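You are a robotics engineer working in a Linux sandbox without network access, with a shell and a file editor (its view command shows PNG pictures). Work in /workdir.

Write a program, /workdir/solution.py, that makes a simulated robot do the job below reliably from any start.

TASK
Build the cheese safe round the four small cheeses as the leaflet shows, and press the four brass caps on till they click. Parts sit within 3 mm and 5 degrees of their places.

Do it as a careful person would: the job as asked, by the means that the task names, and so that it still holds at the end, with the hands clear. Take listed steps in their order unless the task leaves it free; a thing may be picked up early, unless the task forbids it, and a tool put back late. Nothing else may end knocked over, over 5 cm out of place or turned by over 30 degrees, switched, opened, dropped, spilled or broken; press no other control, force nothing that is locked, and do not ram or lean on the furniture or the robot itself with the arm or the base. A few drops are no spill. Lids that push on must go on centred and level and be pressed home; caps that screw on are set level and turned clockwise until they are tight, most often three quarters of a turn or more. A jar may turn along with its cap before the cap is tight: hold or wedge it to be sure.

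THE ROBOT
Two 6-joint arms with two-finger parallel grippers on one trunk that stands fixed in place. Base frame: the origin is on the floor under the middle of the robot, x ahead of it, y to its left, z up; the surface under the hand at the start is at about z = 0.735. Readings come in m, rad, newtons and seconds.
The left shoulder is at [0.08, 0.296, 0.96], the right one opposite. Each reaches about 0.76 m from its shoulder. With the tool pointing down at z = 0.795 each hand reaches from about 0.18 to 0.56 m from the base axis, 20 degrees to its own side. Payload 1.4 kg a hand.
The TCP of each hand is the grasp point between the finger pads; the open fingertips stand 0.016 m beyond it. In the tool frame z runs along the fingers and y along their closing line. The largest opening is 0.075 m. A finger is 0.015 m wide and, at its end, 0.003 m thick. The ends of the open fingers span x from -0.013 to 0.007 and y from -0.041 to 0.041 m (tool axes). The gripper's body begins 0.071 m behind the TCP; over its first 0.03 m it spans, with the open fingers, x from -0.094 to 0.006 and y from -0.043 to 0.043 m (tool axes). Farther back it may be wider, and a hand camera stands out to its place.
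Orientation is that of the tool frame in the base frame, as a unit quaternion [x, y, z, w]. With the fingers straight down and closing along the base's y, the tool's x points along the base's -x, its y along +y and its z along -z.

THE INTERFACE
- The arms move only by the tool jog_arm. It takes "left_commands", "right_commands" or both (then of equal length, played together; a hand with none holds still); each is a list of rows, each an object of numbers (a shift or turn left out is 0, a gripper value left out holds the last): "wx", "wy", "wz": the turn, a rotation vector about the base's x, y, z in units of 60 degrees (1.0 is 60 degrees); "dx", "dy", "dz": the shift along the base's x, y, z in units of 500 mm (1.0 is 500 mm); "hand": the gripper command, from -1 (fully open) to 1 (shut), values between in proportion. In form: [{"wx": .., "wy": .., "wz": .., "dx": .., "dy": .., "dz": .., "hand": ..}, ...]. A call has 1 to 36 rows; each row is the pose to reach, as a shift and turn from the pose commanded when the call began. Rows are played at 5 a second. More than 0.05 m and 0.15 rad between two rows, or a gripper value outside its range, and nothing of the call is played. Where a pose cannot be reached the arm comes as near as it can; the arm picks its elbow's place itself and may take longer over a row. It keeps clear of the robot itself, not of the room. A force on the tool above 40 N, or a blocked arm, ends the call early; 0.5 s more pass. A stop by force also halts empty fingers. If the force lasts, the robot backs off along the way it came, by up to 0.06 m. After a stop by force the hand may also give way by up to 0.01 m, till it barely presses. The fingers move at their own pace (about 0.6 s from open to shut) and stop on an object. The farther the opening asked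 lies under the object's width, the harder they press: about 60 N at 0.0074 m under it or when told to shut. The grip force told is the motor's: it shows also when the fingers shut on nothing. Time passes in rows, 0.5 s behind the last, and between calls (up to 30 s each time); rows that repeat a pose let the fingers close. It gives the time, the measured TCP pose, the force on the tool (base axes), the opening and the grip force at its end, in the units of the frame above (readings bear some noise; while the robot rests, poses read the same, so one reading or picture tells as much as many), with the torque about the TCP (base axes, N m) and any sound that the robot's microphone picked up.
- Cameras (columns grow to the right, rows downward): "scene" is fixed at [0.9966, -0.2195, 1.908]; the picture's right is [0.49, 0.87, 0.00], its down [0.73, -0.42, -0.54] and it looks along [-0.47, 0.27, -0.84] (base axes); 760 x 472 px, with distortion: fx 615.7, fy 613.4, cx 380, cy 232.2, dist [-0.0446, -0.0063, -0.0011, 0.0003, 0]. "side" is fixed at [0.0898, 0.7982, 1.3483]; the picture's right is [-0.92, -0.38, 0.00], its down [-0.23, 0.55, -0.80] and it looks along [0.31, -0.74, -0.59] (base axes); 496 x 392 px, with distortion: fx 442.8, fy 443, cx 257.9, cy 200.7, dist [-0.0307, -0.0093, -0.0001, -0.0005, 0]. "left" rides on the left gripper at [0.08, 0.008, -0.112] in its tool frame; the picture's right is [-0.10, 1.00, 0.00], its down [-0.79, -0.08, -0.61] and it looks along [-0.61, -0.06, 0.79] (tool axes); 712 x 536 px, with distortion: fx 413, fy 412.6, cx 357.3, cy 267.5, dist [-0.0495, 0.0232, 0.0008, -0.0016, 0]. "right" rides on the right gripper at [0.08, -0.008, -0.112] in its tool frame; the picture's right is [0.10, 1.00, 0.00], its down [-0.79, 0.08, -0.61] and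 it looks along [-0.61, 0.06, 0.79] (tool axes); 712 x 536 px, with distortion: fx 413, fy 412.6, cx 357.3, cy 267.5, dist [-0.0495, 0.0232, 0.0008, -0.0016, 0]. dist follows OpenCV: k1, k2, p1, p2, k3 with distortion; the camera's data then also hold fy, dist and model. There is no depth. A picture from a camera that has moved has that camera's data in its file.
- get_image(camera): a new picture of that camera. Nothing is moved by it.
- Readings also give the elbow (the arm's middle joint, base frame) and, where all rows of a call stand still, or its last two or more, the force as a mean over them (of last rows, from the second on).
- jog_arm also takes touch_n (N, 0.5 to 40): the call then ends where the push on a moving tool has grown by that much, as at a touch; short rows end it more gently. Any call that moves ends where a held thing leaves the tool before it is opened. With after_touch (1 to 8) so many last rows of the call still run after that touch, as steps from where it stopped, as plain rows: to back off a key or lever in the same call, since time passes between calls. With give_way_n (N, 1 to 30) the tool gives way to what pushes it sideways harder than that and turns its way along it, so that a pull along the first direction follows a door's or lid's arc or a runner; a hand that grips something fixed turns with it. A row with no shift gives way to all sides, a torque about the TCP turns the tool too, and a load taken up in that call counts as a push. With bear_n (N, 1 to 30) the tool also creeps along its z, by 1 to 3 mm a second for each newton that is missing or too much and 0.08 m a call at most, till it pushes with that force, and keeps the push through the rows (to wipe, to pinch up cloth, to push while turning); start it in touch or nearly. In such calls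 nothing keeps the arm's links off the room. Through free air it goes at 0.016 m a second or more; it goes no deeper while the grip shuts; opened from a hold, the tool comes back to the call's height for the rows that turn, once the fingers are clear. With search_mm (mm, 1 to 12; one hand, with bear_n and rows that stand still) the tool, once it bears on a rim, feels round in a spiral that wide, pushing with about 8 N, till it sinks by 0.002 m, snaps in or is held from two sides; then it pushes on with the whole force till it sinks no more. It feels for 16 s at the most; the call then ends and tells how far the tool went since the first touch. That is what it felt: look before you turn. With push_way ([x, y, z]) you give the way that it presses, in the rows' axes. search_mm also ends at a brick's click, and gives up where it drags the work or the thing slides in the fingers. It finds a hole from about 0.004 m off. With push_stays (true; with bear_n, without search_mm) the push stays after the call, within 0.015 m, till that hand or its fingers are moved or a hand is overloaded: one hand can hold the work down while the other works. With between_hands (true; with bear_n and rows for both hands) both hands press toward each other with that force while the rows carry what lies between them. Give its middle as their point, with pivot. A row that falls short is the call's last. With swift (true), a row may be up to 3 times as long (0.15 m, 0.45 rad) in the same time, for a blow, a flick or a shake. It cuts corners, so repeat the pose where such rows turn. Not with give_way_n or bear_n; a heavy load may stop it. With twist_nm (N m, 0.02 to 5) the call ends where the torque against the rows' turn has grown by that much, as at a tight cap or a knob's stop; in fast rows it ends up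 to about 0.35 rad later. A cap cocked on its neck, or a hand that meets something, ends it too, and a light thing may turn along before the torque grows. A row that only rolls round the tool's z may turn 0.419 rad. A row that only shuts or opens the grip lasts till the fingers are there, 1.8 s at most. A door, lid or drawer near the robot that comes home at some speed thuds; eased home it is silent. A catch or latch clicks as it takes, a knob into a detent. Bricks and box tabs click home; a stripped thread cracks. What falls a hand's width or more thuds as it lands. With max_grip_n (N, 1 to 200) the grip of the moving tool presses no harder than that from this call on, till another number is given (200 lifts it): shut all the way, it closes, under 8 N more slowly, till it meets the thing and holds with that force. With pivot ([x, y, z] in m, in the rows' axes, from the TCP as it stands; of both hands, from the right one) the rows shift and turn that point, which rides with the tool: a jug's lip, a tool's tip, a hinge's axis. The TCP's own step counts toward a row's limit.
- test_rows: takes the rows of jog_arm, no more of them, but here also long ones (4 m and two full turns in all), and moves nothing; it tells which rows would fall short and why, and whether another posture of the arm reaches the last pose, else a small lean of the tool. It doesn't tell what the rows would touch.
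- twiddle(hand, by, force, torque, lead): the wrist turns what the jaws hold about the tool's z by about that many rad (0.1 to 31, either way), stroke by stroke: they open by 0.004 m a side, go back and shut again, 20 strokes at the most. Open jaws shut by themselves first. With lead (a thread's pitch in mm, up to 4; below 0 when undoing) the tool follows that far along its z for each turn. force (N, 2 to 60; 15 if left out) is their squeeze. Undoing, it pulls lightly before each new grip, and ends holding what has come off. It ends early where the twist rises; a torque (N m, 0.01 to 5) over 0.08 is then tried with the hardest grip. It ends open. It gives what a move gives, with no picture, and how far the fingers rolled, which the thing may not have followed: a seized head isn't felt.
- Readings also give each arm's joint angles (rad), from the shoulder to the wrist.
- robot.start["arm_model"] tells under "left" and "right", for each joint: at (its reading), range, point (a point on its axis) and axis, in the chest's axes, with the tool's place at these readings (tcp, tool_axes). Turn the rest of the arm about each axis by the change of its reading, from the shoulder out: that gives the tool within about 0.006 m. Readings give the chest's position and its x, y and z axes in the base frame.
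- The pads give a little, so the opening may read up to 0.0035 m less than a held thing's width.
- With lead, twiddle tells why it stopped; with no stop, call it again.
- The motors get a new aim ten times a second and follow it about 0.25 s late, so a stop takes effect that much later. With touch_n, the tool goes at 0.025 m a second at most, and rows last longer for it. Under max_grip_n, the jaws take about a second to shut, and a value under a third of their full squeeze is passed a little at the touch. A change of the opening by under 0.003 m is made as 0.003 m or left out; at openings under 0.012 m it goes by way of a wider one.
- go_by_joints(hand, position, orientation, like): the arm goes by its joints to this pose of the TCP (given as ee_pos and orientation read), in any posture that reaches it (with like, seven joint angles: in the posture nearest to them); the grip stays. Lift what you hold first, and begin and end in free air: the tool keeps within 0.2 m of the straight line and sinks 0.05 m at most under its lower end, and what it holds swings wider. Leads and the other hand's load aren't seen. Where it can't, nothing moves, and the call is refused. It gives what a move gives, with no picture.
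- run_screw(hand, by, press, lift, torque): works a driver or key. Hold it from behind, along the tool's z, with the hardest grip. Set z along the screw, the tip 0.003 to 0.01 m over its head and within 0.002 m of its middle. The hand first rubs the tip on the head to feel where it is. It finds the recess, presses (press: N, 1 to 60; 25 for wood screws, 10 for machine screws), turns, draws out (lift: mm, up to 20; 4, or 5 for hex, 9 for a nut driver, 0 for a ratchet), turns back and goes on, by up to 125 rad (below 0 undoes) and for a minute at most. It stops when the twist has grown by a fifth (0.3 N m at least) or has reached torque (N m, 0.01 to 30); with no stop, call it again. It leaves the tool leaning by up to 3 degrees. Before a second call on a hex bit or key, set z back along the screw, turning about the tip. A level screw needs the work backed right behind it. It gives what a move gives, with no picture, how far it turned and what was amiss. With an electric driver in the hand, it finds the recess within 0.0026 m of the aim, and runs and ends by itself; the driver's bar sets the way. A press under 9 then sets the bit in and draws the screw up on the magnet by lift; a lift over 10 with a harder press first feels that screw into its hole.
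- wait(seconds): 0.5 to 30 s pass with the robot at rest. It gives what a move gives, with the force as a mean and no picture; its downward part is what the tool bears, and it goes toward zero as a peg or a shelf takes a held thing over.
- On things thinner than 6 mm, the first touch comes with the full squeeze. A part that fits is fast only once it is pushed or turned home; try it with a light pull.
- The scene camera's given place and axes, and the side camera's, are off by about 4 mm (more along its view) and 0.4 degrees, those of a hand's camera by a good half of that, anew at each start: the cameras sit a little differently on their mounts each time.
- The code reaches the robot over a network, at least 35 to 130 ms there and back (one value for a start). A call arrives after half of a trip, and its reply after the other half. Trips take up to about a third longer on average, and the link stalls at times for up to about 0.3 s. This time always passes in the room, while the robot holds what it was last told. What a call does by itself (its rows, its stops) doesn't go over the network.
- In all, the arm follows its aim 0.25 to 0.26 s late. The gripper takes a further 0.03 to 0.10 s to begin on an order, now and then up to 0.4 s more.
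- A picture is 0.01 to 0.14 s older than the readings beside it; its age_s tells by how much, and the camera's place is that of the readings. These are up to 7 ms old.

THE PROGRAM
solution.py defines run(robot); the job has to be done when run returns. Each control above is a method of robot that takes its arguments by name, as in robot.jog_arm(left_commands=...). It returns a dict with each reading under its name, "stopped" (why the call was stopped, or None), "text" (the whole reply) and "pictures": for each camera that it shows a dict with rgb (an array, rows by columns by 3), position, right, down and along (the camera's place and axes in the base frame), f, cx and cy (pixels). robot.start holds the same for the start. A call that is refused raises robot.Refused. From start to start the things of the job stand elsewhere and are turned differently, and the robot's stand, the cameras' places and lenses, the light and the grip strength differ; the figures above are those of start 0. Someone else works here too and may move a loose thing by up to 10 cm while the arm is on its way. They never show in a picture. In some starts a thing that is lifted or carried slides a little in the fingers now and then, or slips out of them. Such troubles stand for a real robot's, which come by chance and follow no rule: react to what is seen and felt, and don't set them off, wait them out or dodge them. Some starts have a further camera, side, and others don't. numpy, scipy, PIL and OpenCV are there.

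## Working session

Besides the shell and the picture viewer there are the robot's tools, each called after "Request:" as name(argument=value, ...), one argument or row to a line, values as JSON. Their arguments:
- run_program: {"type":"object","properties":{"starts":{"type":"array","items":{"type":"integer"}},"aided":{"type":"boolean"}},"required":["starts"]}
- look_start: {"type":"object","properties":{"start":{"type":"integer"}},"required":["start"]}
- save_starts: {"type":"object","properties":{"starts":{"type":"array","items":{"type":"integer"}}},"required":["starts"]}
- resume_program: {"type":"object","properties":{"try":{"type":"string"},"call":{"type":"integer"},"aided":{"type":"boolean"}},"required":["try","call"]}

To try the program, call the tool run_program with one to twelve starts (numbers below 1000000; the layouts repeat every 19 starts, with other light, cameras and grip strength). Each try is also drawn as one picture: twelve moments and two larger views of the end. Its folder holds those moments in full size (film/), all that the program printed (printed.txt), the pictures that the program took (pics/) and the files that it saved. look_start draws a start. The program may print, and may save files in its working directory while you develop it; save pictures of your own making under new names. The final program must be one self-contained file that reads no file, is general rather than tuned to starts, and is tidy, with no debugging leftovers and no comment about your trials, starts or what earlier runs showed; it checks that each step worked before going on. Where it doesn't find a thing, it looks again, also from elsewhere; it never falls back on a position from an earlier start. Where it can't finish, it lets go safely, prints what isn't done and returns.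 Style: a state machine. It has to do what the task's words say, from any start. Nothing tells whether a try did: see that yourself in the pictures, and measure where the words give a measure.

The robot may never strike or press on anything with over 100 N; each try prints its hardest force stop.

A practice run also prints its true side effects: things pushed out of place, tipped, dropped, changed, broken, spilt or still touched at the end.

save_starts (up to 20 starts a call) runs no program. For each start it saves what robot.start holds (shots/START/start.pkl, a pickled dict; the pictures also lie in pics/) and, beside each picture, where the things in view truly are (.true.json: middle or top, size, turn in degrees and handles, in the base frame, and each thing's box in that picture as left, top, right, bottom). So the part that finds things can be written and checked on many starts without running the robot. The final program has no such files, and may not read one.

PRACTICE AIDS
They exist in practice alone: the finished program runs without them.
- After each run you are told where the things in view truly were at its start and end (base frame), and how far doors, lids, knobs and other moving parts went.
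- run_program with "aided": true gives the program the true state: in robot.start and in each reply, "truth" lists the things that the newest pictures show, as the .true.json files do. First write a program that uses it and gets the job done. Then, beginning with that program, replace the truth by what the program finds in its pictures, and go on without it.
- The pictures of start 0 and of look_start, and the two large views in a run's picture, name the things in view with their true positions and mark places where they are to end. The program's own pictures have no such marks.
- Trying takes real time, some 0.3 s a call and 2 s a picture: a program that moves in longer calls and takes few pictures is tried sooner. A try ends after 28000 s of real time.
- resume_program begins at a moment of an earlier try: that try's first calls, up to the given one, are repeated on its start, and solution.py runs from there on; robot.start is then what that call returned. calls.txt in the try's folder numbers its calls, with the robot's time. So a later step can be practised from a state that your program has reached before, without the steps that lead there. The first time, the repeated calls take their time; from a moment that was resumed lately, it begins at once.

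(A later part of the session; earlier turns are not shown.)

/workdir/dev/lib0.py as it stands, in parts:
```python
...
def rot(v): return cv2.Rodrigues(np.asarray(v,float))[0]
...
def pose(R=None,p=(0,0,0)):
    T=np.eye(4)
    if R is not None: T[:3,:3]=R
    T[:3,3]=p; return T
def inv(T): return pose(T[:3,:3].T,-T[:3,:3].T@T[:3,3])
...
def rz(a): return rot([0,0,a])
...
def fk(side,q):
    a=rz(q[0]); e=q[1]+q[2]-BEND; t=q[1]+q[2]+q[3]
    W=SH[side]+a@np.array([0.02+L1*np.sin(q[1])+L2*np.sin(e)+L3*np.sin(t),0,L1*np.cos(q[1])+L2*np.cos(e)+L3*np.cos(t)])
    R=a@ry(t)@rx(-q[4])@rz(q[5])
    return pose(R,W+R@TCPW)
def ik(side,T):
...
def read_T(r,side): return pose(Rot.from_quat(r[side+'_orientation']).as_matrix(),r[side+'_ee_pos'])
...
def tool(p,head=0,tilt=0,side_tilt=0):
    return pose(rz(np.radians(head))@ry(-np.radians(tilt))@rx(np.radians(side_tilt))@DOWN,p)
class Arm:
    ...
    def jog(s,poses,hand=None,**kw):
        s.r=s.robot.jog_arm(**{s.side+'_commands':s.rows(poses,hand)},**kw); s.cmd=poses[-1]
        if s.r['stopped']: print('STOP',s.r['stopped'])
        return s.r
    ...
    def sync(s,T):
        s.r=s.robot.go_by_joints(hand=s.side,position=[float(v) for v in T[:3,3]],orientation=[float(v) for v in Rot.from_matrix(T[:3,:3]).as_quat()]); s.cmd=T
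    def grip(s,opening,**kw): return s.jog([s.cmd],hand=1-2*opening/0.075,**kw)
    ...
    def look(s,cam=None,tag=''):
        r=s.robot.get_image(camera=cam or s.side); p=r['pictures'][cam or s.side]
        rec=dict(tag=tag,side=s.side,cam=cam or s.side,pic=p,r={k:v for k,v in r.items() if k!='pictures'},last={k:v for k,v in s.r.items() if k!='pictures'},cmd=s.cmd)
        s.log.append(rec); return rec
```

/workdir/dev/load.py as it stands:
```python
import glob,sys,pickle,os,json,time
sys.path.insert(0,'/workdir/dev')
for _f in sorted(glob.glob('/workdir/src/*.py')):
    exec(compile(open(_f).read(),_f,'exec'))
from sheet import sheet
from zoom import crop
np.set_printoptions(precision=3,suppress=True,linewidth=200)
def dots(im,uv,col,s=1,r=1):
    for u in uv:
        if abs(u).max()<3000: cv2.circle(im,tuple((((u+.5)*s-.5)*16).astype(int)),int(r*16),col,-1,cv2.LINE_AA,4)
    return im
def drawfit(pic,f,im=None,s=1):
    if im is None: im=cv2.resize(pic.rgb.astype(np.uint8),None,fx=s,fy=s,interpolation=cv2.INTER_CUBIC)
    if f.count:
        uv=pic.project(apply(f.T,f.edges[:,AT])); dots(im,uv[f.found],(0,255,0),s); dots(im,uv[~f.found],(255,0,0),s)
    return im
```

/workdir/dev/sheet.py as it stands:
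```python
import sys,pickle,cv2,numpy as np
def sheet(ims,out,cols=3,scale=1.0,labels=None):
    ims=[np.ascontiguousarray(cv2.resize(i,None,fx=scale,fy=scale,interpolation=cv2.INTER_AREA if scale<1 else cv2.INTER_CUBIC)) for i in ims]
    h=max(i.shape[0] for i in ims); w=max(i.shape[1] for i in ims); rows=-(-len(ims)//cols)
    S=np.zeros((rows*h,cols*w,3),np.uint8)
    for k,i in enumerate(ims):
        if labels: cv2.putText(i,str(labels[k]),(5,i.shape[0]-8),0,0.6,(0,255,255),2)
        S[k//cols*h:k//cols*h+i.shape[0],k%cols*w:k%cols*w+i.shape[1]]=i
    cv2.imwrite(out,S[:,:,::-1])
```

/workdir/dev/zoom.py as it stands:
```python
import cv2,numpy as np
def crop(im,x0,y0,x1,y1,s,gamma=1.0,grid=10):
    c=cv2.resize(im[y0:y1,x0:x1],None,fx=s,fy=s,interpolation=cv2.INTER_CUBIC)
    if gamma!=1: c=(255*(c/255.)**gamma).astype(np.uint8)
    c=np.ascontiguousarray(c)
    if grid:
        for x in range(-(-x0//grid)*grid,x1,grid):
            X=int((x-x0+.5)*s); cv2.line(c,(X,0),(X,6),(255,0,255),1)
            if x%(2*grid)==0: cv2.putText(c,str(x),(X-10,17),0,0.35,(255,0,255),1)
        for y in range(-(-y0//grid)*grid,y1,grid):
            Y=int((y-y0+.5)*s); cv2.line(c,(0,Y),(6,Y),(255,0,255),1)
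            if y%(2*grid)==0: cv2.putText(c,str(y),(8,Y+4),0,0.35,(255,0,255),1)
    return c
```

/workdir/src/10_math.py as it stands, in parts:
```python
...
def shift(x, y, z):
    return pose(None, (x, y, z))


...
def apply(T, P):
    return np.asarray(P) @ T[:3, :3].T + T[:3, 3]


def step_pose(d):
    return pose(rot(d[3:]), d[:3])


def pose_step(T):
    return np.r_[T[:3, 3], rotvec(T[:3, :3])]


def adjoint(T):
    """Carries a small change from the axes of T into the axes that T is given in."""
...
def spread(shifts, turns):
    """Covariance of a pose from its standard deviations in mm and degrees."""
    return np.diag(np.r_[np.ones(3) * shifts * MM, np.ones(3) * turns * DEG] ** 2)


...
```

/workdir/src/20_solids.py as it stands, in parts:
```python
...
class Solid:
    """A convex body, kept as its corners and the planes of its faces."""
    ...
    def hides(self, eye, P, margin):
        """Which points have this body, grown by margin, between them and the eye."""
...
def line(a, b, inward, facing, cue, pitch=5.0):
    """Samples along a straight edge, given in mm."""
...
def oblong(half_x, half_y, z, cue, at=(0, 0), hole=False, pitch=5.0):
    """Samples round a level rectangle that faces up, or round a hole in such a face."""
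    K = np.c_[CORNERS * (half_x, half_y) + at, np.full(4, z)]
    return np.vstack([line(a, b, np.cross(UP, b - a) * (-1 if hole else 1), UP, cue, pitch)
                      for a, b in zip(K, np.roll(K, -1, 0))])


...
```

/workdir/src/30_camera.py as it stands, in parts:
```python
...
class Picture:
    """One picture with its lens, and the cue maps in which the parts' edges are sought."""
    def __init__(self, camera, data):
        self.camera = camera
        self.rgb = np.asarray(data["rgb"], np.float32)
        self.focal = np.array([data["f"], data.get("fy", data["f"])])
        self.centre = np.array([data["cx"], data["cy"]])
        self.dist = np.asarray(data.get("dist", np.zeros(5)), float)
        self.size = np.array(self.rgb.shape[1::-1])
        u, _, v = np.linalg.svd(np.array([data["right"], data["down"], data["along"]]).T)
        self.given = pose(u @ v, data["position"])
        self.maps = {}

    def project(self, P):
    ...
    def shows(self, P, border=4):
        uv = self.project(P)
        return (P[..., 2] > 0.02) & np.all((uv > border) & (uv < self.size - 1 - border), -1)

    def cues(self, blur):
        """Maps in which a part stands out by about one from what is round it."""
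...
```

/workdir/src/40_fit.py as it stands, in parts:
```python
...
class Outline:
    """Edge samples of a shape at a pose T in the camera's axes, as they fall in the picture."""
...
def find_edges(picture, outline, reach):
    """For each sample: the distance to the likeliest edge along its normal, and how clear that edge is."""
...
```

```bash
cd /workdir; cat > dev/tmpmodels.py <<'EOF'
import lib0
MOUNT={'left':pose(rot([-0.49668,-0.54725,1.60188]),[0.0795,0.0079,-0.1112]),'right':pose(rot([-0.53382,-0.48385,1.41534]),[0.0795,-0.0077,-0.112])}
def hand_solids(o):
    h=o*500; out=[box((-95,8),50,(-110,-68)),box((-20,9),50,(-75,-56))]
    for s in(1,-1):
        out.append(Solid(np.array([(x,s*(h+y),z) for x,y,z in [(8,0,16.5),(-5,0,16.5),(8,3,16.5),(-5,3,16.5),(9,0,-20),(9,8,-20),(-32,0,-20),(-32,8,-20)]])*MM))
        out.append(Solid(np.array([(x,s*(h+y),z) for x,y,z in [(9,0,-20),(9,8,-20),(-32,0,-20),(-32,8,-20),(9,0,-70),(9,28,-70),(9,26,-55),(-95,0,-70),(-95,26,-70),(-95,0,-57)]])*MM))
    return out
def base_edges(rec=56.5,sock=6,at=70):
    return np.vstack([oblong(90,90,0,WHITE),oblong(rec,rec,0,LIGHT,hole=True,pitch=7)]+[oblong(sock,sock,0,WHITE,at=at*c,hole=True,pitch=2.5) for c in CORNERS])
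def vis_fn(pic,E,solids,Tct):
    def visible(T):
        P=apply(T,E[:,AT]); ok=pic.shows(P)
        if Tct is not None:
            Pt=apply(Tct,P)
            for s in solids: ok&=~s.hides(Tct[:3,3],Pt,0.002)
        return E[ok]
    return visible
EOF
cat > dev/t.py <<'EOF'
exec(open('/workdir/dev/load.py').read()); exec(open('/workdir/dev/tmpmodels.py').read())
rng=np.random.default_rng(0); E=base_edges(); S=hand_solids(0.075); res={}
for run in sorted(glob.glob('runs/005_start*')):
    d=pickle.load(open(run+'/log.pkl','rb')); b=[t for t in d['start']['truth'] if t['name']=='marble base'][0]
    B=pose(rz(b['yaw']*DEG),np.array(b['centre'])+[0,0,0.014]); ims=[]; t0=time.time()
    for side in SIDES:
        for r in d[side[0].upper()]:
            pic=Picture(side,r['pic']); T0=inv(pic.given)@B
            A=adjoint(inv(T0)@inv(MOUNT[side])); cov=A@spread(6,3)@A.T
            f=Fit(pic,vis_fn(pic,E,S,MOUNT[side]),T0,cov,rng)
            f=Fit(pic,vis_fn(pic,E,S,MOUNT[side]),f.T,cov/16,rng)
            ims.append(drawfit(pic,f)); res.setdefault((run,side),[]).append(dict(T=f.T,info=f.information,share=f.share,count=f.count,given=pic.given,last=r['last'],B=B,tag=r['tag'],cmd=r['cmd'],rms=f.miss[f.found].std()))
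        print(run,side,' '.join('%.2f'%x['share'] for x in res[run,side]),np.mean([x['rms'] for x in res[run,side]]))
    print(time.time()-t0)
    if run.endswith('t1'): sheet([ims[i] for i in(0,1,2,3,4,5,12,13,40,41,42,43)],'v/a.png',cols=4,scale=0.65)
pickle.dump(res,open('dev/basefits.pkl','wb'))
EOF
python3 dev/t.py
```

```text
runs/005_start0 left 0.95 0.99 0.94 0.98 0.97 0.96 0.96 0.95 0.96 0.96 0.95 0.96 0.98 0.98 0.93 0.95 0.97 0.98 0.99 0.98 0.99 0.98 0.98 0.99 0.97 0.95 0.98 0.95 0.99 0.98 0.99 0.99 0.99 0.99 0.99 0.99 0.98 1.00 0.98 0.99 0.22762296132779297
runs/005_start0 right 0.97 0.99 0.97 0.96 0.94 0.96 0.96 0.96 0.96 0.96 0.96 0.96 0.97 0.95 0.97 0.97 0.99 0.96 0.97 0.96 0.96 0.97 0.97 0.97 0.98 0.97 0.96 0.95 0.97 0.93 0.93 0.93 0.93 0.92 0.92 0.94 0.98 0.96 0.88 0.97 0.21807638648076852
11.212499856948853
runs/005_start1 left 0.98 0.99 0.98 0.99 0.96 0.99 0.99 0.99 0.99 0.99 0.99 0.99 0.98 0.97 0.98 0.97 0.94 0.98 0.97 0.97 0.97 0.98 0.97 0.97 0.96 0.94 1.00 0.93 0.94 0.96 0.95 0.96 0.95 0.95 0.96 0.96 0.97 1.00 0.98 0.97 0.21655862128886075
runs/005_start1 right 0.89 0.93 0.92 0.87 0.87 0.89 0.88 0.88 0.87 0.87 0.88 0.87 0.98 0.89 0.97 0.90 0.88 0.87 0.86 0.87 0.87 0.88 0.89 0.88 0.90 0.91 0.92 0.87 0.88 0.89 0.87 0.88 0.87 0.88 0.88 0.88 0.88 0.86 0.95 0.90 0.26082968240641696
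11.55632209777832
runs/005_start10 left 0.98 0.99 0.99 0.99 0.98 0.98 0.99 0.99 0.99 0.99 0.99 0.99 0.99 0.98 0.98 0.98 0.96 1.00 1.00 1.00 1.00 1.00 1.00 0.99 0.97 0.99 0.96 0.97 0.97 0.98 0.99 0.99 0.99 0.99 0.99 0.99 1.00 0.95 0.97 0.99 0.23752894042051356
runs/005_start10 right 0.98 0.97 0.99 0.98 0.96 0.97 0.97 0.98 0.98 0.98 0.98 0.98 0.97 0.97 0.99 0.98 0.98 0.96 0.96 0.97 0.96 0.97 0.97 0.96 0.90 1.00 0.97 0.96 0.97 0.98 0.98 0.98 0.98 0.98 0.98 0.98 0.98 0.97 0.97 0.92 0.23595638572963318
13.065688610076904
```

View /workdir/v/a.png

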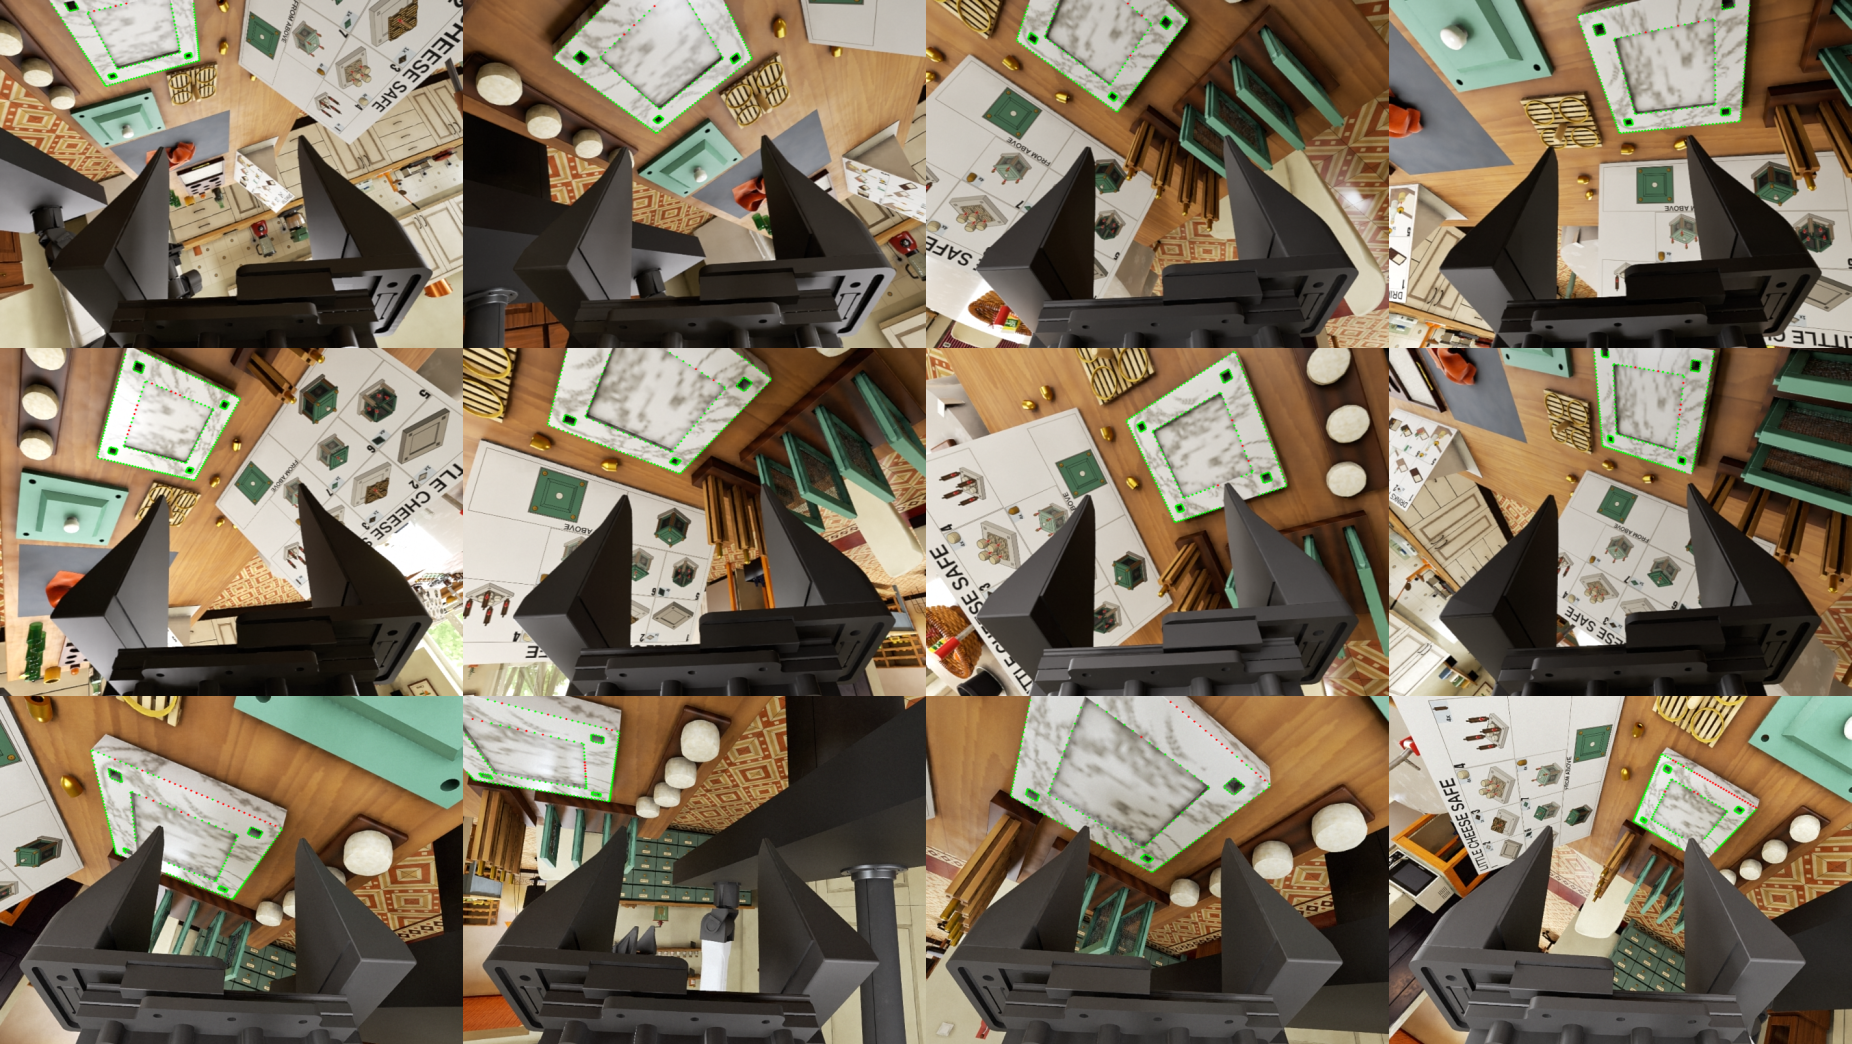

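```bash
cd /workdir; cat > dev/t.py <<'EOF'
exec(open('/workdir/dev/load.py').read()); exec(open('/workdir/dev/tmpmodels.py').read())
res=pickle.load(open('dev/basefits.pkl','rb'))
np.set_printoptions(precision=2,suppress=True,linewidth=200,formatter={'float':lambda x:'%6.2f'%x})
for key in [k for k in res if k[0].endswith('t0')]:
    side=key[1]; X=res[key]
    G=np.mean([inv(lib0.read_T(x['last'],side))@x['given'] for x in X],0); G[:3,:3]=Rotation.from_matrix(G[:3,:3]).as_matrix()
    for x in X[:26 if side=='left' else 13]:
        Tr=x['given']@inv(G); Tt=x['B']@inv(x['T'])@inv(MOUNT[side])
        q=lib0.ik(side,Tr); qt=lib0.ik(side,Tt)
        e=pose_step(inv(Tr)@Tt)
        print(side[0],x['tag'],np.degrees(q).round(0).astype(int),'dq',np.degrees(qt-q),'dp',(Tt[:3,3]-Tr[:3,3])*1000,'rot',np.degrees(e[3:]))
EOF
python3 dev/t.py
```

```text
l pose [-30   0 131  15   8 -40] dq [  1.23   1.35  -1.28   2.13   0.43  -3.14] dp [  2.86   6.51  -3.75] rot [ -2.36   1.01  -3.86]
l pose [-24  18  63  77   8  55] dq [  0.23   1.54  -2.24   2.84   0.90  -3.79] dp [ -4.18   4.46  -1.80] rot [  1.13   2.07  -3.70]
l pose [-11   8  95  72  -9  40] dq [  0.04   1.50  -1.97   2.57   1.32  -4.00] dp [ -3.70   2.46   1.84] rot [  0.23   2.45  -4.36]
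l pose [-22   8  82  79  -1 -60] dq [  0.62   1.66  -2.05   2.66   1.24  -3.68] dp [  2.76   5.17  -0.70] rot [ -2.63  -0.14  -4.30]
l pose [-46  29  76  74  23 -81] dq [  0.93   0.96  -1.39   2.27   1.46  -3.26] dp [  6.17   8.61   0.52] rot [ -2.23  -1.17  -3.36]
l pose [-7 -3 94 70  0 37] dq [ -0.03   1.30  -1.31   2.06   1.01  -4.14] dp [ -4.41   0.73  -1.15] rot [  0.36   2.25  -4.08]
l back [-7 -3 94 70  0 37] dq [  0.12   1.35  -1.42   2.11   0.95  -4.06] dp [ -4.17   1.29  -0.94] rot [  0.39   2.24  -4.14]
l back [-7 -3 95 70  0 38] dq [  0.13   1.34  -1.33   2.02   0.95  -4.10] dp [ -4.13   1.35  -1.29] rot [  0.38   2.24  -4.19]
l back [-7 -3 94 70  0 38] dq [  0.35   1.27  -1.27   2.02   0.86  -4.02] dp [ -4.37   2.28  -1.28] rot [  0.40   2.20  -4.34]
l back [-7 -3 94 70  0 38] dq [  0.00   1.40  -1.46   2.12   0.95  -4.10] dp [ -4.03   0.71  -1.01] rot [  0.42   2.22  -4.08]
l back [-7 -3 94 70  0 38] dq [  0.11   1.38  -1.46   2.14   0.94  -4.06] dp [ -4.11   1.25  -1.00] rot [  0.41   2.24  -4.15]
l back [-7 -4 95 70  0 38] dq [  0.08   1.32  -1.36   2.05   0.93  -4.10] dp [ -4.20   1.04  -1.03] rot [  0.40   2.19  -4.15]
l pose [ -4   8  88  71 -32  -9] dq [  0.01   1.97  -2.67   3.23   1.29  -3.86] dp [ -0.24   0.67   1.19] rot [ -1.68   1.86  -5.20]
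l pose [-26  10  97  58  -9  -9] dq [  0.64   1.41  -1.81   2.74   1.37  -3.65] dp [ -0.02   5.46  -0.36] rot [ -1.93   1.90  -4.61]
l pose [-25   4 102  49  17  26] dq [  0.24   1.16  -1.23   2.05   0.92  -3.77] dp [ -2.92   2.88  -2.29] rot [ -0.14   2.20  -3.37]
l pose [-14  -7 134  22 -22  96] dq [  0.81   1.62  -1.35   2.40   0.61  -3.42] dp [ -2.81   7.81  -7.64] rot [  2.28   0.85  -5.06]
l pose [-16  12  86  78  10 -29] dq [  0.40   1.67  -2.30   2.53   1.12  -3.89] dp [  1.40   2.60   1.61] rot [ -1.98   1.08  -3.94]
l pose [-33  16  91  72  20 -26] dq [  0.77   1.12  -1.51   2.07   1.39  -3.51] dp [  2.19   5.55   1.50] rot [ -2.09   1.00  -3.63]
l back [-34  16  92  72  20 -26] dq [  0.66   1.28  -1.74   2.25   1.43  -3.61] dp [  2.21   4.86   1.74] rot [ -2.15   1.04  -3.59]
l back [-33  16  92  71  20 -26] dq [  0.62   1.19  -1.59   2.06   1.42  -3.60] dp [  2.22   4.58   1.43] rot [ -2.08   0.92  -3.58]
l back [-33  15  92  71  20 -25] dq [  0.74   1.19  -1.59   2.03   1.42  -3.58] dp [  2.55   5.14   1.45] rot [ -2.09   0.94  -3.68]
l back [-34  16  91  72  20 -26] dq [  0.39   1.30  -1.62   2.09   1.42  -3.62] dp [  1.72   3.46   1.04] rot [ -2.09   0.94  -3.35]
l back [-33  16  91  72  20 -25] dq [  0.74   1.24  -1.56   2.03   1.41  -3.55] dp [  2.44   5.21   1.10] rot [ -2.10   1.01  -3.63]
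l back [-34  15  92  72  20 -26] dq [  0.45   1.18  -1.58   2.07   1.40  -3.56] dp [  1.74   3.79   1.49] rot [ -2.04   0.89  -3.38]
l pose [-12  14  82  76 -13  10] dq [  0.03   1.86  -2.68   3.08   1.40  -4.03] dp [ -1.92   1.58   1.78] rot [ -1.07   2.39  -4.53]
l pose [  4  -9 110  64 -18  99] dq [  0.06   1.52  -1.23   1.92   0.83  -4.11] dp [ -5.39   2.75  -3.69] rot [  2.17   0.60  -4.82]
r pose [26 12 84 76 31 88] dq [  1.45   0.56  -0.64  -0.59  -3.06  -1.82] dp [  0.18   2.59  -6.46] rot [  0.26  -2.85  -3.39]
r pose [ 28  46  40  79  27 -24] dq [  1.30   0.34  -0.54  -0.40  -2.83  -1.90] dp [  2.23   3.20  -3.02] rot [  2.27   1.03  -3.30]
r pose [ 10   7  97  62  28 -80] dq [  1.87  -0.96   1.24  -1.27  -2.49  -1.49] dp [ -0.76   4.04  -1.17] rot [  0.40   1.99  -3.56]
r pose [29 25 95 59 28 80] dq [  1.05   0.55  -0.64  -0.57  -2.85  -2.06] dp [  1.05   0.70  -6.51] rot [  0.43  -2.80  -3.30]
r pose [ 22  24  77  52  16 -49] dq [  1.69  -0.25   0.67  -0.84  -2.75  -1.99] dp [ -0.15   4.91  -0.93] rot [  1.30   1.51  -3.55]
r pose [ -3  33  75  57  47 -61] dq [  1.52  -1.29   1.80  -1.91  -2.26  -1.45] dp [ -0.14   6.03  -1.79] rot [  0.78   1.68  -3.47]
r back [ -3  33  74  58  47 -61] dq [  1.50  -1.18   1.67  -1.84  -2.23  -1.50] dp [  0.23   5.89  -1.92] rot [  0.76   1.67  -3.48]
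r back [ -3  34  75  57  47 -61] dq [  1.50  -1.25   1.85  -1.95  -2.22  -1.51] dp [ -0.15   5.91  -2.27] rot [  0.75   1.67  -3.47]
r back [ -3  34  75  57  48 -62] dq [  1.53  -1.27   1.89  -2.00  -2.24  -1.45] dp [ -0.24   6.13  -2.32] rot [  0.75   1.69  -3.46]
r back [ -4  34  74  58  48 -62] dq [  1.24  -1.29   1.94  -2.02  -2.24  -1.46] dp [  0.08   3.84  -2.38] rot [  0.95   1.67  -3.28]
r back [ -4  35  74  58  48 -62] dq [  1.29  -1.23   1.88  -2.02  -2.26  -1.41] dp [  0.19   4.16  -2.58] rot [  0.93   1.70  -3.26]
r back [ -4  33  75  57  48 -62] dq [  1.29  -1.33   1.96  -2.07  -2.23  -1.44] dp [  0.12   4.27  -2.13] rot [  0.96   1.63  -3.35]
r pose [ 11  42  79  47  46 -54] dq [  1.30  -0.79   1.02  -1.53  -2.48  -1.56] dp [  0.93   3.87  -2.27] rot [  1.31   1.80  -3.38]
```

```bash
cd /workdir; cat > dev/armfit.py <<'EOF'
exec(open('/workdir/dev/load.py').read()); exec(open('/workdir/dev/tmpmodels.py').read())
from scipy.optimize import least_squares
res=pickle.load(open('dev/basefits.pkl','rb'))
np.set_printoptions(precision=2,suppress=True,linewidth=200,formatter={'float':lambda x:'%6.2f'%x})
def chain(side,q):
    F=[pose(rz(q[0]),lib0.SH[side])]
    F.append(F[-1]@pose(ry(q[1]),[0.02,0,0])); F.append(F[-1]@pose(ry(q[2]-lib0.BEND),[0,0,lib0.L1]))
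    F.append(F[-1]@pose(ry(q[3]+lib0.BEND),[0,0,lib0.L2])); F.append(F[-1]@pose(rx(-q[4]),[0,0,lib0.L3])); F.append(F[-1]@pose(rz(q[5])))
    F.append(F[-1]@shift(*lib0.TCPW)); return F
AX=np.array([[0,0,1],[0,1,0],[0,1,0],[0,1,0],[-1,0,0],[0,0,1.]])
def twist(F,v): return adjoint(F)@v
def torques(F):
    m=[(1,[0,0,.13],1.2),(2,[0,0,.12],1.0),(3,[0,0,.04],.45),(4,[0,0,.03],.4),(5,[0,0,.08],.6)]
    t=np.zeros(6)
    for j in range(6):
        for k,c,w in m:
            if k>=j: t[j]+=(F[j][:3,:3]@AX[j])@np.cross(apply(F[k],c)-F[j][:3,3],[0,0,-9.81*w])
    return t
DATA={}
for key,X in res.items():
    side=key[1]
    G=np.mean([inv(lib0.read_T(x['last'],side))@x['given'] for x in X],0); G[:3,:3]=Rotation.from_matrix(G[:3,:3]).as_matrix()
    D=[]
    for x in X:
        Tr=x['given']@inv(G); Tt=x['B']@inv(x['T'])@inv(MOUNT[side]); q=lib0.ik(side,Tr); F=chain(side,q)
        e=pose_step(inv(Tr)@Tt); A=adjoint(inv(Tr)); Ab=adjoint(inv(Tr)@x['B'])
        C=Ab@np.linalg.inv(x['info'])@Ab.T
        Jq=np.array([A@twist(F[j],np.r_[0,0,0,AX[j]]) for j in range(6)]).T
        D.append(dict(e=e,C=C,Jq=Jq,F=F,A=A,Ab=Ab,q=q,tau=torques(F),tag=x['tag'],Tr=Tr,qc=lib0.ik(side,x['cmd'])))
    DATA[key]=D
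def solve(D,feat,noise):
    H=[];y=[];raw=[]
    for d in D:
        J=feat(d); W=np.linalg.inv(np.linalg.cholesky(d['C']+d['Jq']@np.diag((np.array(noise)*DEG)**2)@d['Jq'].T+spread(.1,.02)))
        H.append(W@J);y.append(W@d['e']);raw.append(J)
    H=np.vstack(H);y=np.concatenate(y); n=H.shape[1]
    P=np.linalg.inv(H.T@H+np.eye(n)); x=P@H.T@y
    r=np.array([d['e']-J@x for d,J in zip(D,raw)]); rq=np.array([np.linalg.solve(d['Jq'],k) for d,k in zip(D,r)])
    ev=-0.5*(((y-H@x)**2).sum()+x@x)+0.5*np.linalg.slogdet(P)[1]
    return x,r,rq,ev,np.sqrt(np.diag(P))
common=lambda d:np.c_[np.diag([1.5*MM]*3+[.3*DEG]*3),d['Ab'][:,[0,1,5]]*[.4*MM,.4*MM,.3*DEG]]
if __name__=='__main__':
  models={
  'off':lambda d:np.c_[common(d),d['Jq']*2*DEG],
  'off+grav':lambda d:np.c_[common(d),d['Jq']*2*DEG,d['Jq'][:,1:5]*d['tau'][1:5]*.3*DEG],
  'off+grav+gain':lambda d:np.c_[common(d),d['Jq']*2*DEG,d['Jq'][:,1:5]*d['tau'][1:5]*.3*DEG,d['Jq']*(d['q']-[0,.3,1.4,1.1,0,0])*.01],
  'links':lambda d:np.hstack([common(d)]+[d['A']@adjoint(f)@np.diag([2*MM]*3+[1*DEG]*3) for f in d['F'][:6]]+[d['Jq']*2*DEG]),
  'links+grav':lambda d:np.hstack([common(d)]+[d['A']@adjoint(f)@np.diag([2*MM]*3+[1*DEG]*3) for f in d['F'][:6]]+[d['Jq']*2*DEG,d['Jq'][:,1:5]*d['tau'][1:5]*.3*DEG]),
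  'tcp':lambda d:np.c_[common(d),adjoint(pose(d['Tr'][:3,:3].T))@np.diag([5*MM]*3+[3*DEG]*3),np.diag([0]*3+[3*DEG]*3)],
  }
  for nm,f in models.items():
    print('==',nm)
    for key,D in DATA.items():
        x,r,rq,ev,sd=solve([d for d in D if d['tag']=='pose'],f,[.12,.05,.05,.05,.05,.05])
        print(key[0][-3:],key[1][0],'ev %7.1f'%ev,'rms',r.std(0)*[1000,1000,1000,57.3,57.3,57.3],'q',np.degrees(rq.std(0)), np.r_[x[:6],x[9:15]*2,x[15:19]*.3] if nm=='off+grav' else '')
EOF
python3 dev/armfit.py
```

```text
== off
rt0 l ev  -188.4 rms [  1.04   1.22   0.77   0.13   0.15   0.13] q [  0.25   0.17   0.35   0.27   0.16   0.21] 
rt0 r ev  -163.5 rms [  1.12   0.87   0.66   0.16   0.25   0.13] q [  0.14   0.25   0.30   0.20   0.21   0.21] 
rt1 l ev  -102.7 rms [  0.94   0.63   0.71   0.15   0.19   0.12] q [  0.13   0.15   0.25   0.23   0.17   0.08] 
rt1 r ev  -403.3 rms [  2.23   1.79   1.26   0.24   0.33   0.12] q [  0.47   0.33   0.65   0.62   0.33   0.54] 
t10 l ev  -168.3 rms [  1.04   1.15   1.12   0.15   0.17   0.12] q [  0.19   0.22   0.52   0.40   0.15   0.15] 
t10 r ev  -148.0 rms [  1.31   0.69   1.01   0.17   0.29   0.11] q [  0.31   0.21   0.29   0.31   0.29   0.39] 
== off+grav
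rt0 l ev  -167.3 rms [  1.12   1.20   0.66   0.14   0.20   0.12] q [  0.26   0.24   0.42   0.32   0.17   0.21] [ -0.97  -0.38   0.63  -0.56  -0.52  -0.25   0.55   1.16  -1.23   2.41   1.11  -4.06  -0.09   0.06   0.38   0.05]
rt0 r ev  -138.7 rms [  0.87   0.73   0.72   0.15   0.19   0.14] q [  0.15   0.26   0.36   0.24   0.20   0.20] [ -1.93   1.30   1.51   0.27  -0.58  -0.42   0.81  -0.34  -1.78   0.02  -2.56  -2.89   0.04   0.32   0.23  -0.64]
rt1 l ev   -93.3 rms [  0.89   0.54   0.60   0.13   0.17   0.13] q [  0.14   0.15   0.23   0.19   0.16   0.09] [  1.67   0.14  -1.81   0.53   0.38  -0.30   0.15  -0.64   0.21   0.35   0.73  -3.65   0.07  -0.03   0.31   0.17]
rt1 r ev  -349.0 rms [  2.14   1.73   1.17   0.30   0.34   0.16] q [  0.49   0.44   0.75   0.70   0.34   0.56] [ -0.22   0.96   0.82  -0.54   0.18  -0.21  -0.20   1.99  -2.08   3.21  -2.08  -0.85  -0.05   0.09   0.62  -0.20]
t10 l ev  -116.7 rms [  0.86   1.04   0.73   0.17   0.15   0.15] q [  0.22   0.34   0.54   0.43   0.17   0.18] [  0.11   0.00  -0.26   0.16  -0.60  -0.20  -0.53  -2.07   2.46  -2.76   0.42  -2.62   0.13  -0.20   0.29   0.37]
t10 r ev  -121.1 rms [  1.19   0.64   0.96   0.13   0.28   0.11] q [  0.31   0.20   0.25   0.27   0.28   0.38] [  1.12   0.87  -0.14  -0.11   0.06   0.11   0.30  -1.13   0.60  -0.74  -1.65   3.26   0.08   0.04   0.32   0.08]
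== off+grav+gain
rt0 l ev  -159.8 rms [  1.06   0.88   0.53   0.14   0.18   0.19] q [  0.22   0.28   0.48   0.37   0.18   0.23] 
rt0 r ev  -139.1 rms [  0.87   0.64   0.65   0.16   0.19   0.12] q [  0.15   0.27   0.39   0.26   0.20   0.20] 
rt1 l ev  -101.4 rms [  0.89   0.55   0.63   0.12   0.17   0.12] q [  0.15   0.16   0.24   0.20   0.16   0.09] 
rt1 r ev  -334.8 rms [  1.86   1.36   1.02   0.27   0.34   0.23] q [  0.40   0.45   0.80   0.75   0.30   0.55] 
t10 l ev  -124.5 rms [  0.86   1.02   0.72   0.17   0.15   0.16] q [  0.21   0.35   0.56   0.44   0.16   0.17] 
t10 r ev  -128.8 rms [  1.19   0.62   0.92   0.13   0.27   0.12] q [  0.30   0.18   0.22   0.26   0.27   0.38] 
== links
rt0 l ev  -147.7 rms [  0.77   0.94   0.60   0.15   0.12   0.10] q [  0.20   0.19   0.25   0.18   0.17   0.17] 
rt0 r ev  -133.6 rms [  0.57   0.98   0.60   0.15   0.17   0.10] q [  0.11   0.32   0.57   0.41   0.17   0.10] 
rt1 l ev  -103.5 rms [  0.76   0.45   0.55   0.15   0.13   0.11] q [  0.14   0.15   0.22   0.19   0.18   0.10] 
rt1 r ev  -230.1 rms [  1.51   1.52   0.93   0.18   0.27   0.16] q [  0.40   0.34   0.46   0.40   0.32   0.41] 
t10 l ev  -113.2 rms [  0.87   0.89   0.60   0.11   0.10   0.10] q [  0.21   0.21   0.33   0.24   0.14   0.15] 
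t10 r ev  -132.9 rms [  1.12   0.60   0.83   0.14   0.24   0.12] q [  0.29   0.23   0.30   0.33   0.24   0.34] 
== links+grav
rt0 l ev  -143.5 rms [  0.73   0.91   0.59   0.11   0.11   0.09] q [  0.19   0.13   0.20   0.14   0.13   0.16] 
rt0 r ev  -130.6 rms [  0.53   0.93   0.52   0.12   0.15   0.09] q [  0.10   0.27   0.46   0.33   0.15   0.10] 
rt1 l ev  -105.0 rms [  0.77   0.38   0.54   0.13   0.13   0.11] q [  0.14   0.12   0.19   0.16   0.17   0.10] 
rt1 r ev  -217.0 rms [  1.43   1.51   0.92   0.16   0.26   0.14] q [  0.37   0.33   0.50   0.41   0.29   0.38] 
t10 l ev  -113.6 rms [  0.88   0.87   0.60   0.11   0.10   0.11] q [  0.21   0.19   0.32   0.24   0.14   0.15] 
t10 r ev  -131.8 rms [  1.09   0.58   0.85   0.12   0.24   0.11] q [  0.28   0.15   0.21   0.25   0.25   0.34] 
== tcp
rt0 l ev  -736.1 rms [  1.96   2.60   1.64   0.35   0.45   0.21] q [  0.46   0.50   1.02   0.85   0.60   0.49] 
rt0 r ev  -237.9 rms [  0.83   0.78   1.56   0.30   0.28   0.29] q [  0.20   0.48   0.95   0.85   0.16   0.35] 
rt1 l ev  -151.2 rms [  1.00   0.73   0.91   0.16   0.21   0.17] q [  0.17   0.19   0.37   0.35   0.18   0.18] 
rt1 r ev -1049.0 rms [  2.89   2.21   2.35   0.46   0.67   0.44] q [  0.56   0.40   0.75   0.82   0.77   0.75] 
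t10 l ev  -638.5 rms [  1.86   2.24   1.66   0.39   0.49   0.22] q [  0.40   0.50   1.09   0.89   0.60   0.36] 
t10 r ev  -236.5 rms [  1.23   0.87   1.57   0.19   0.34   0.29] q [  0.40   0.45   0.80   0.77   0.31   0.53] 
```

```bash
cd /workdir; cat > dev/t.py <<'EOF'
__name__='x'
exec(open('/workdir/dev/armfit.py').read())
Q0=np.array([0,.3,1.4,1.1,0,0])
def harm(d,k,a): return np.c_[d['Jq']*np.sin(k*d['q'])*a*DEG,d['Jq']*np.cos(k*d['q'])*a*DEG]
off=lambda d:np.c_[common(d),d['Jq']*2*DEG]
grav=lambda d:d['Jq'][:,1:5]*d['tau'][1:5]*.2*DEG
sgn=lambda d:d['Jq'][:,1:]*np.tanh(d['tau'][1:]/0.05)*.2*DEG
fric=lambda d:d['Jq']*np.clip((d['qc']-d['q'])/(.2*DEG),-1,1)*.15*DEG
links=lambda d,a=1,b=.3:np.hstack([d['A']@adjoint(f)@np.diag([a*MM]*3+[b*DEG]*3) for f in d['F'][:6]])
def bend(d):
    out=[]
    m=[(1,[0,0,.13],1.2),(2,[0,0,.12],1.0),(3,[0,0,.04],.45),(4,[0,0,.03],.4),(5,[0,0,.08],.6)]
    for j in range(6):
        F=d['F']; M=sum(np.cross(apply(F[k],c)-F[j][:3,3],[0,0,-9.81*w]) for k,c,w in m if k>=j)
        ax=F[j][:3,:3]@AX[j]; M=M-ax*(ax@M)
        out.append(d['A']@adjoint(pose(None,F[j][:3,3]))@np.r_[0,0,0,M]*.2*DEG)
    return np.array(out).T
M={'off':[off],'off+grav':[off,grav],'+h1':[off,grav,lambda d:harm(d,1,.5)],'+h2':[off,grav,lambda d:harm(d,2,.3)],'+h3':[off,grav,lambda d:harm(d,3,.2)],'+h12':[off,grav,lambda d:harm(d,1,.5),lambda d:harm(d,2,.3)],'+sgn':[off,grav,sgn],'+fric':[off,grav,fric],'+links':[off,grav,links],'+links2':[off,grav,lambda d:links(d,1,1)],'+links3':[off,grav,lambda d:links(d,3,.1)],'+bend':[off,grav,bend],'all':[off,grav,sgn,fric,links,bend,lambda d:harm(d,1,.5),lambda d:harm(d,2,.3)]}
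for nm,fs in M.items():
    f=lambda d:np.hstack([g(d) for g in fs]); ev=[];R=[]
    for key,D in DATA.items():
        x,r,rq,e,sd=solve([d for d in D if d['tag']=='pose'],f,[.12,.05,.05,.05,.05,.05]); ev.append(e);R.append(r)
    print('%10s'%nm,np.array(ev).round(0),round(sum(ev)),np.vstack(R).std(0)*[1000,1000,1000,57.3,57.3,57.3])
D=[d for d in DATA['runs/005_start1','right'] if d['tag']=='pose']
x,r,rq,e,sd=solve(D,lambda d:np.c_[off(d),grav(d)],[.12,.05,.05,.05,.05,.05])
for d,a,b in zip(D,r,rq): print(np.degrees(d['q']).round(0).astype(int),a*[1000,1000,1000,57.3,57.3,57.3],np.sqrt(np.diag(d['C']))*[1000,1000,1000,57.3,57.3,57.3])
EOF
python3 dev/t.py
```

```text
       off [-188.00 -163.00 -103.00 -403.00 -168.00 -148.00] -1174 [  1.39   1.16   0.95   0.18   0.24   0.12]
  off+grav [-167.00 -141.00 -93.00 -350.00 -117.00 -120.00] -988 [  1.29   1.10   0.82   0.18   0.24   0.14]
       +h1 [-158.00 -130.00 -100.00 -309.00 -123.00 -126.00] -946 [  1.20   0.93   0.76   0.19   0.22   0.16]
       +h2 [-162.00 -133.00 -99.00 -310.00 -123.00 -127.00] -953 [  1.17   0.93   0.75   0.19   0.22   0.16]
       +h3 [-162.00 -136.00 -99.00 -319.00 -123.00 -129.00] -967 [  1.17   0.93   0.76   0.19   0.22   0.16]
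      +h12 [-160.00 -135.00 -104.00 -308.00 -127.00 -131.00] -965 [  1.19   0.92   0.75   0.19   0.22   0.16]
      +sgn [-166.00 -142.00 -90.00 -335.00 -114.00 -121.00] -968 [  1.28   1.07   0.84   0.18   0.23   0.14]
     +fric [-167.00 -141.00 -96.00 -348.00 -121.00 -126.00] -999 [  1.21   0.99   0.80   0.18   0.23   0.12]
    +links [-141.00 -123.00 -95.00 -223.00 -106.00 -118.00] -806 [  1.01   0.98   0.72   0.14   0.18   0.11]
   +links2 [-146.00 -130.00 -103.00 -229.00 -116.00 -128.00] -852 [  0.98   0.97   0.72   0.14   0.18   0.11]
   +links3 [-147.00 -123.00 -96.00 -219.00 -100.00 -123.00] -808 [  1.08   1.03   0.71   0.13   0.18   0.11]
     +bend [-167.00 -139.00 -93.00 -336.00 -114.00 -122.00] -971 [  1.28   1.07   0.81   0.18   0.23   0.13]
       all [-137.00 -127.00 -111.00 -195.00 -119.00 -135.00] -824 [  0.80   0.72   0.58   0.13   0.17   0.10]
[ 31  10 125  19  17 -66] [  2.23  -0.99  -1.21  -0.06   0.21   0.03] [  0.30   0.47   0.39   0.14   0.09   0.08]
[ 12   2 123  56  45 -93] [ -1.11  -0.92   0.81   0.20   0.13   0.01] [  0.39   0.46   1.07   0.14   0.10   0.09]
[ 37  28  94  40  19 -77] [  3.08  -1.10  -1.97  -0.36   0.20   0.18] [  0.27   0.38   0.22   0.13   0.11   0.08]
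[ 11   7  77  65  19 -85] [ -5.53   0.42   0.49   0.15  -0.12  -0.23] [  1.57   2.08   1.53   0.33   0.21   0.17]
[ 13   5 101  65   2  25] [  1.59   2.24  -1.23  -0.00   0.01   0.19] [  1.22   0.64   1.56   0.16   0.29   0.10]
[ 10  12 123  17  48 -12] [  0.22   0.31  -0.34   0.28   0.03  -0.06] [  0.46   0.47   0.62   0.12   0.12   0.08]
[42 46 58 60 -4 14] [ -1.74  -3.73   0.21   0.17   0.74  -0.01] [  0.45   0.53   0.22   0.19   0.17   0.08]
[13  6 95 71 26 20] [  1.45   2.09   0.70   0.27  -0.08  -0.04] [  1.15   1.44   1.42   0.24   0.24   0.14]
[ 56  33  61  68 -11 -82] [  1.22  -0.58   2.18  -0.70   0.14  -0.17] [  1.77   1.87   0.41   0.41   0.38   0.18]
[ 31  19 118  20  33 -90] [  0.95   0.26  -1.26  -0.41   0.09   0.01] [  0.27   0.36   0.36   0.13   0.09   0.09]
[ 34  -2 127  20   9 -49] [  1.63  -1.26   0.72  -0.03  -0.04  -0.17] [  0.38   0.69   0.54   0.16   0.11   0.08]
[ 17  14 113  41  15  52] [  1.35   0.19  -1.20   0.37   0.01   0.01] [  0.46   0.39   0.95   0.17   0.14   0.09]
[ 14  -3 154 -16   8  11] [  1.50   2.21   0.50  -0.14  -0.29  -0.32] [  0.52   1.22   1.51   0.14   0.16   0.16]
[ 18  42  62  55  32 -68] [ -1.27  -2.07  -1.25  -0.21   0.21   0.22] [  0.36   0.46   0.74   0.15   0.09   0.09]
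[  7  12 113  36  22  -4] [  0.13   3.16  -0.81   0.12   0.01  -0.14] [  0.53   0.45   0.75   0.10   0.14   0.08]
[ 15  -1 122  58  38 -71] [ -0.27  -1.18  -0.49   0.35   0.01   0.20] [  0.50   0.59   1.60   0.20   0.11   0.12]
[ 19  -6  92  70  19 -90] [ -2.67   0.21   0.79   0.21  -0.01  -0.03] [  1.27   1.82   0.84   0.27   0.19   0.11]
[13 35 79 69 27 34] [  0.37   3.09  -1.73   0.28   0.04   0.10] [  0.59   0.60   0.75   0.17   0.16   0.09]
[ 28  -2 111  36  11 -56] [ -0.16   0.30   0.75  -0.00  -0.07  -0.12] [  0.58   1.22   0.50   0.24   0.13   0.10]
[ 46   8  95  44 -24 -34] [  0.24   0.26   1.82  -0.09   0.04  -0.19] [  1.17   1.26   0.60   0.23   0.24   0.14]
[22 20 94 65 26 66] [  5.69   2.83   1.44   0.62  -1.31   0.31] [  1.27   1.15   0.96   0.29   0.25   0.12]
[ 35  14  87  56  -5 -34] [ -0.32  -0.17   0.55  -0.16   0.10  -0.01] [  0.80   1.17   0.61   0.23   0.19   0.10]
```

```bash
cd /workdir; cat > dev/geom.py <<'EOF'
import copy
def refine_geometry(items,make,theta,steps,iters=3,verbose=True,prior=None):
    """items: list of dict(pic,T,keep(fn T,E->mask),cov). make(theta,pic,T)->(edges, picture)"""
    names=list(theta); th=np.array([theta[k] for k in names],float); st=np.array([steps.get(k,0.05) for k in names])
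    for it in range(iters):
        H=np.diag(1/(np.array([(prior or {}).get(k,40*s) for k,s in zip(names,st)]))**2); g=np.zeros(len(th)); rs=[]
        for I in items:
            E,pic=make(dict(zip(names,th)),I['pic'],I['T']); ok=I['keep'](I['T'],E)
            if ok.sum()<8: continue
            o=Outline(pic,E[ok],I['T']); off,clear=find_edges(pic,o,2.0 if it else 3.0)
            J=[]
            for k in range(len(th)):
                t=th.copy(); t[k]+=st[k]; E2,p2=make(dict(zip(names,t)),I['pic'],I['T'])
                J.append(((p2.project(apply(I['T'],E2[ok][:,AT]))-o.uv)*o.normal).sum(1)/st[k] if len(E2)==len(E) else 0*off)
            J=np.array(J).T; w=clear/(1+(off/(0.8 if it else 2))**2)**2/0.3**2/4
            S=o.slope; Hp=S.T@(S*w[:,None])+np.linalg.inv(I.get('cov',spread(30,10))); K=np.linalg.solve(Hp,S.T*w)
            Jr=J-S@(K@J); H+=J.T@(Jr*w[:,None]); g+=Jr.T@(w*off); I['_']=(K@off,K@J); rs.append((off-S@(K@off))[w>0.5])
        d=np.linalg.solve(H,g); th+=d
        for I in items:
            if '_' in I: a,b=I.pop('_'); I['T']=I['T']@step_pose(a-b@d)
    if verbose: print(' '.join('%s=%.2f(%.2f)'%x for x in zip(names,th,np.sqrt(np.diag(np.linalg.inv(H))))),'rms %.3f'%np.concatenate(rs).std())
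    return dict(zip(names,th))
EOF
cat > dev/t.py <<'EOF'
exec(open('/workdir/dev/load.py').read()); exec(open('/workdir/dev/tmpmodels.py').read()); exec(open('/workdir/dev/geom.py').read())
res=pickle.load(open('dev/basefits.pkl','rb')); S=hand_solids(0.075)
for run in sorted(glob.glob('runs/005_start*')):
    d=pickle.load(open(run+'/log.pkl','rb'))
    for side in SIDES:
        items=[]
        for r,x in zip(d[side[0].upper()],res[run,side]):
            if r['tag']!='pose': continue
            pic=Picture(side,r['pic']); pic.cues(0)
            def keep(T,E,pic=pic):
                P=apply(T,E[:,AT]); ok=pic.shows(P); Pt=apply(MOUNT[side],P)
                for s in S: ok&=~s.hides(MOUNT[side][:3,3],Pt,0.002)
                return ok
            items.append(dict(pic=pic,T=x['T'],keep=keep))
        def make(t,pic,T):
            p=copy.copy(pic); p.focal=pic.focal+t['f']; p.centre=pic.centre+[t['cx'],t['cy']]; p.dist=pic.dist+[t['k1']/100,0,0,0,0]
            return base_edges(t['rec'],t['sock'],t['at']),p
        print(run[-3:],side,end=' '); refine_geometry(items,make,dict(f=0,cx=0,cy=0,k1=0,rec=56.5,sock=6.1,at=70),dict(f=.3,cx=.3,cy=.3,k1=.1,sock=.01,rec=.01,at=.01),prior=dict(sock=1,rec=1,at=1))
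EOF
python3 dev/t.py
```

```text
rt0 left f=0.29(0.66) cx=-1.04(0.25) cy=-0.17(0.52) k1=-0.08(0.12) rec=56.52(0.02) sock=6.33(0.01) at=70.00(0.02) rms 0.160
rt0 right f=1.01(0.69) cx=-0.68(0.44) cy=0.43(0.86) k1=-0.07(0.13) rec=56.45(0.02) sock=6.29(0.02) at=69.91(0.02) rms 0.164
rt1 left f=-0.64(0.65) cx=-0.98(0.30) cy=-0.82(0.58) k1=-0.13(0.13) rec=56.53(0.02) sock=6.30(0.01) at=70.00(0.02) rms 0.157
rt1 right f=0.38(0.75) cx=-0.86(0.39) cy=-1.62(1.05) k1=0.02(0.13) rec=56.51(0.02) sock=6.36(0.02) at=69.96(0.02) rms 0.180
t10 left f=-0.97(0.66) cx=-0.87(0.31) cy=-1.04(0.66) k1=-0.13(0.12) rec=56.59(0.02) sock=6.40(0.01) at=70.04(0.02) rms 0.147
t10 right f=0.60(0.61) cx=-0.71(0.36) cy=-1.48(0.88) k1=-0.06(0.11) rec=56.43(0.02) sock=6.27(0.01) at=69.93(0.02) rms 0.188
```

```bash
cd /workdir; sed -i 's/self.centre = np.array(\[data\["cx"\], data\["cy"\]\])/self.centre = np.array([data["cx"], data["cy"]]) - 0.5/' src/30_camera.py; cat > solution.py <<'EOF'
import sys; sys.path.insert(0,'/workdir/dev')
from fit0 import *
def run(robot):
    rng=np.random.default_rng(1)
    A={s:Arm(robot,s) for s in('left','right')}
    for s in A: A[s].sync(A[s].cmd)
    L,R=A['left'],A['right']
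    R.line(tool([0.25,-0.4,0.99],head=-20))
    T=tool([0.46,0.126,0.87],head=0,tilt=20); L.line(T); q=ik('left',T); steps=[]
    def go(dq,n=1,tag=''):
        r=L.jog([fk('left',q+np.radians(dq))]*n); steps.append((tag,np.array(dq,float),r))
    for j in range(6):
        e=np.eye(6)[j]
        for v in (.1,.2,.3,.4,.5,.6,.8,1.0,1.0,.9,.8,.7,.6,.5,.4,.3,.2,0,0): go(e*v,tag='ramp%d'%j)
    go(np.ones(6)*2,tag='big'); 
    for k in range(4): go(np.ones(6)*2,n=5,tag='hold')
    go(np.zeros(6),tag='big')
    for k in range(3): steps.append(('wait',np.zeros(6),robot.wait(seconds=2)))
    for k in range(10):
        d=rng.normal(size=6)*1.0
        r=L.jog([fk('left',q+np.radians(d+a*np.ones(6))) for a in(.6,-.55,.5,-.45,.4,-.35,.3,-.25,.2,-.15,0)]); steps.append(('dither',d,r))
    for T in (tool([0.40,0.126,0.80],head=0,tilt=0),tool([0.52,0.10,0.90],head=0,tilt=35),tool([0.45,0.0,0.83],head=-40,tilt=0)):
        L.line(T)
        for o in (0.075,0.05,0.022,0.0): L.grip(o); L.look(tag=o)
        L.grip(0.075)
    L.line(tool([0.3,0.3,0.98]))
    R.line(tool([0.4,-0.1,0.95]))
    for T in (tool([0.40,0.10,0.82],head=0,tilt=0),tool([0.52,0.05,0.90],head=10,tilt=35),tool([0.45,-0.2,0.83],head=0,tilt=0)):
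        R.line(T)
        for o in (0.075,0.05,0.022,0.0): R.grip(o); R.look(tag=o)
        R.grip(0.075)
    pickle.dump(dict(L=L.log,R=R.log,steps=steps,q=q),open('log.pkl','wb'))
EOF
```

```text
(no output)
```

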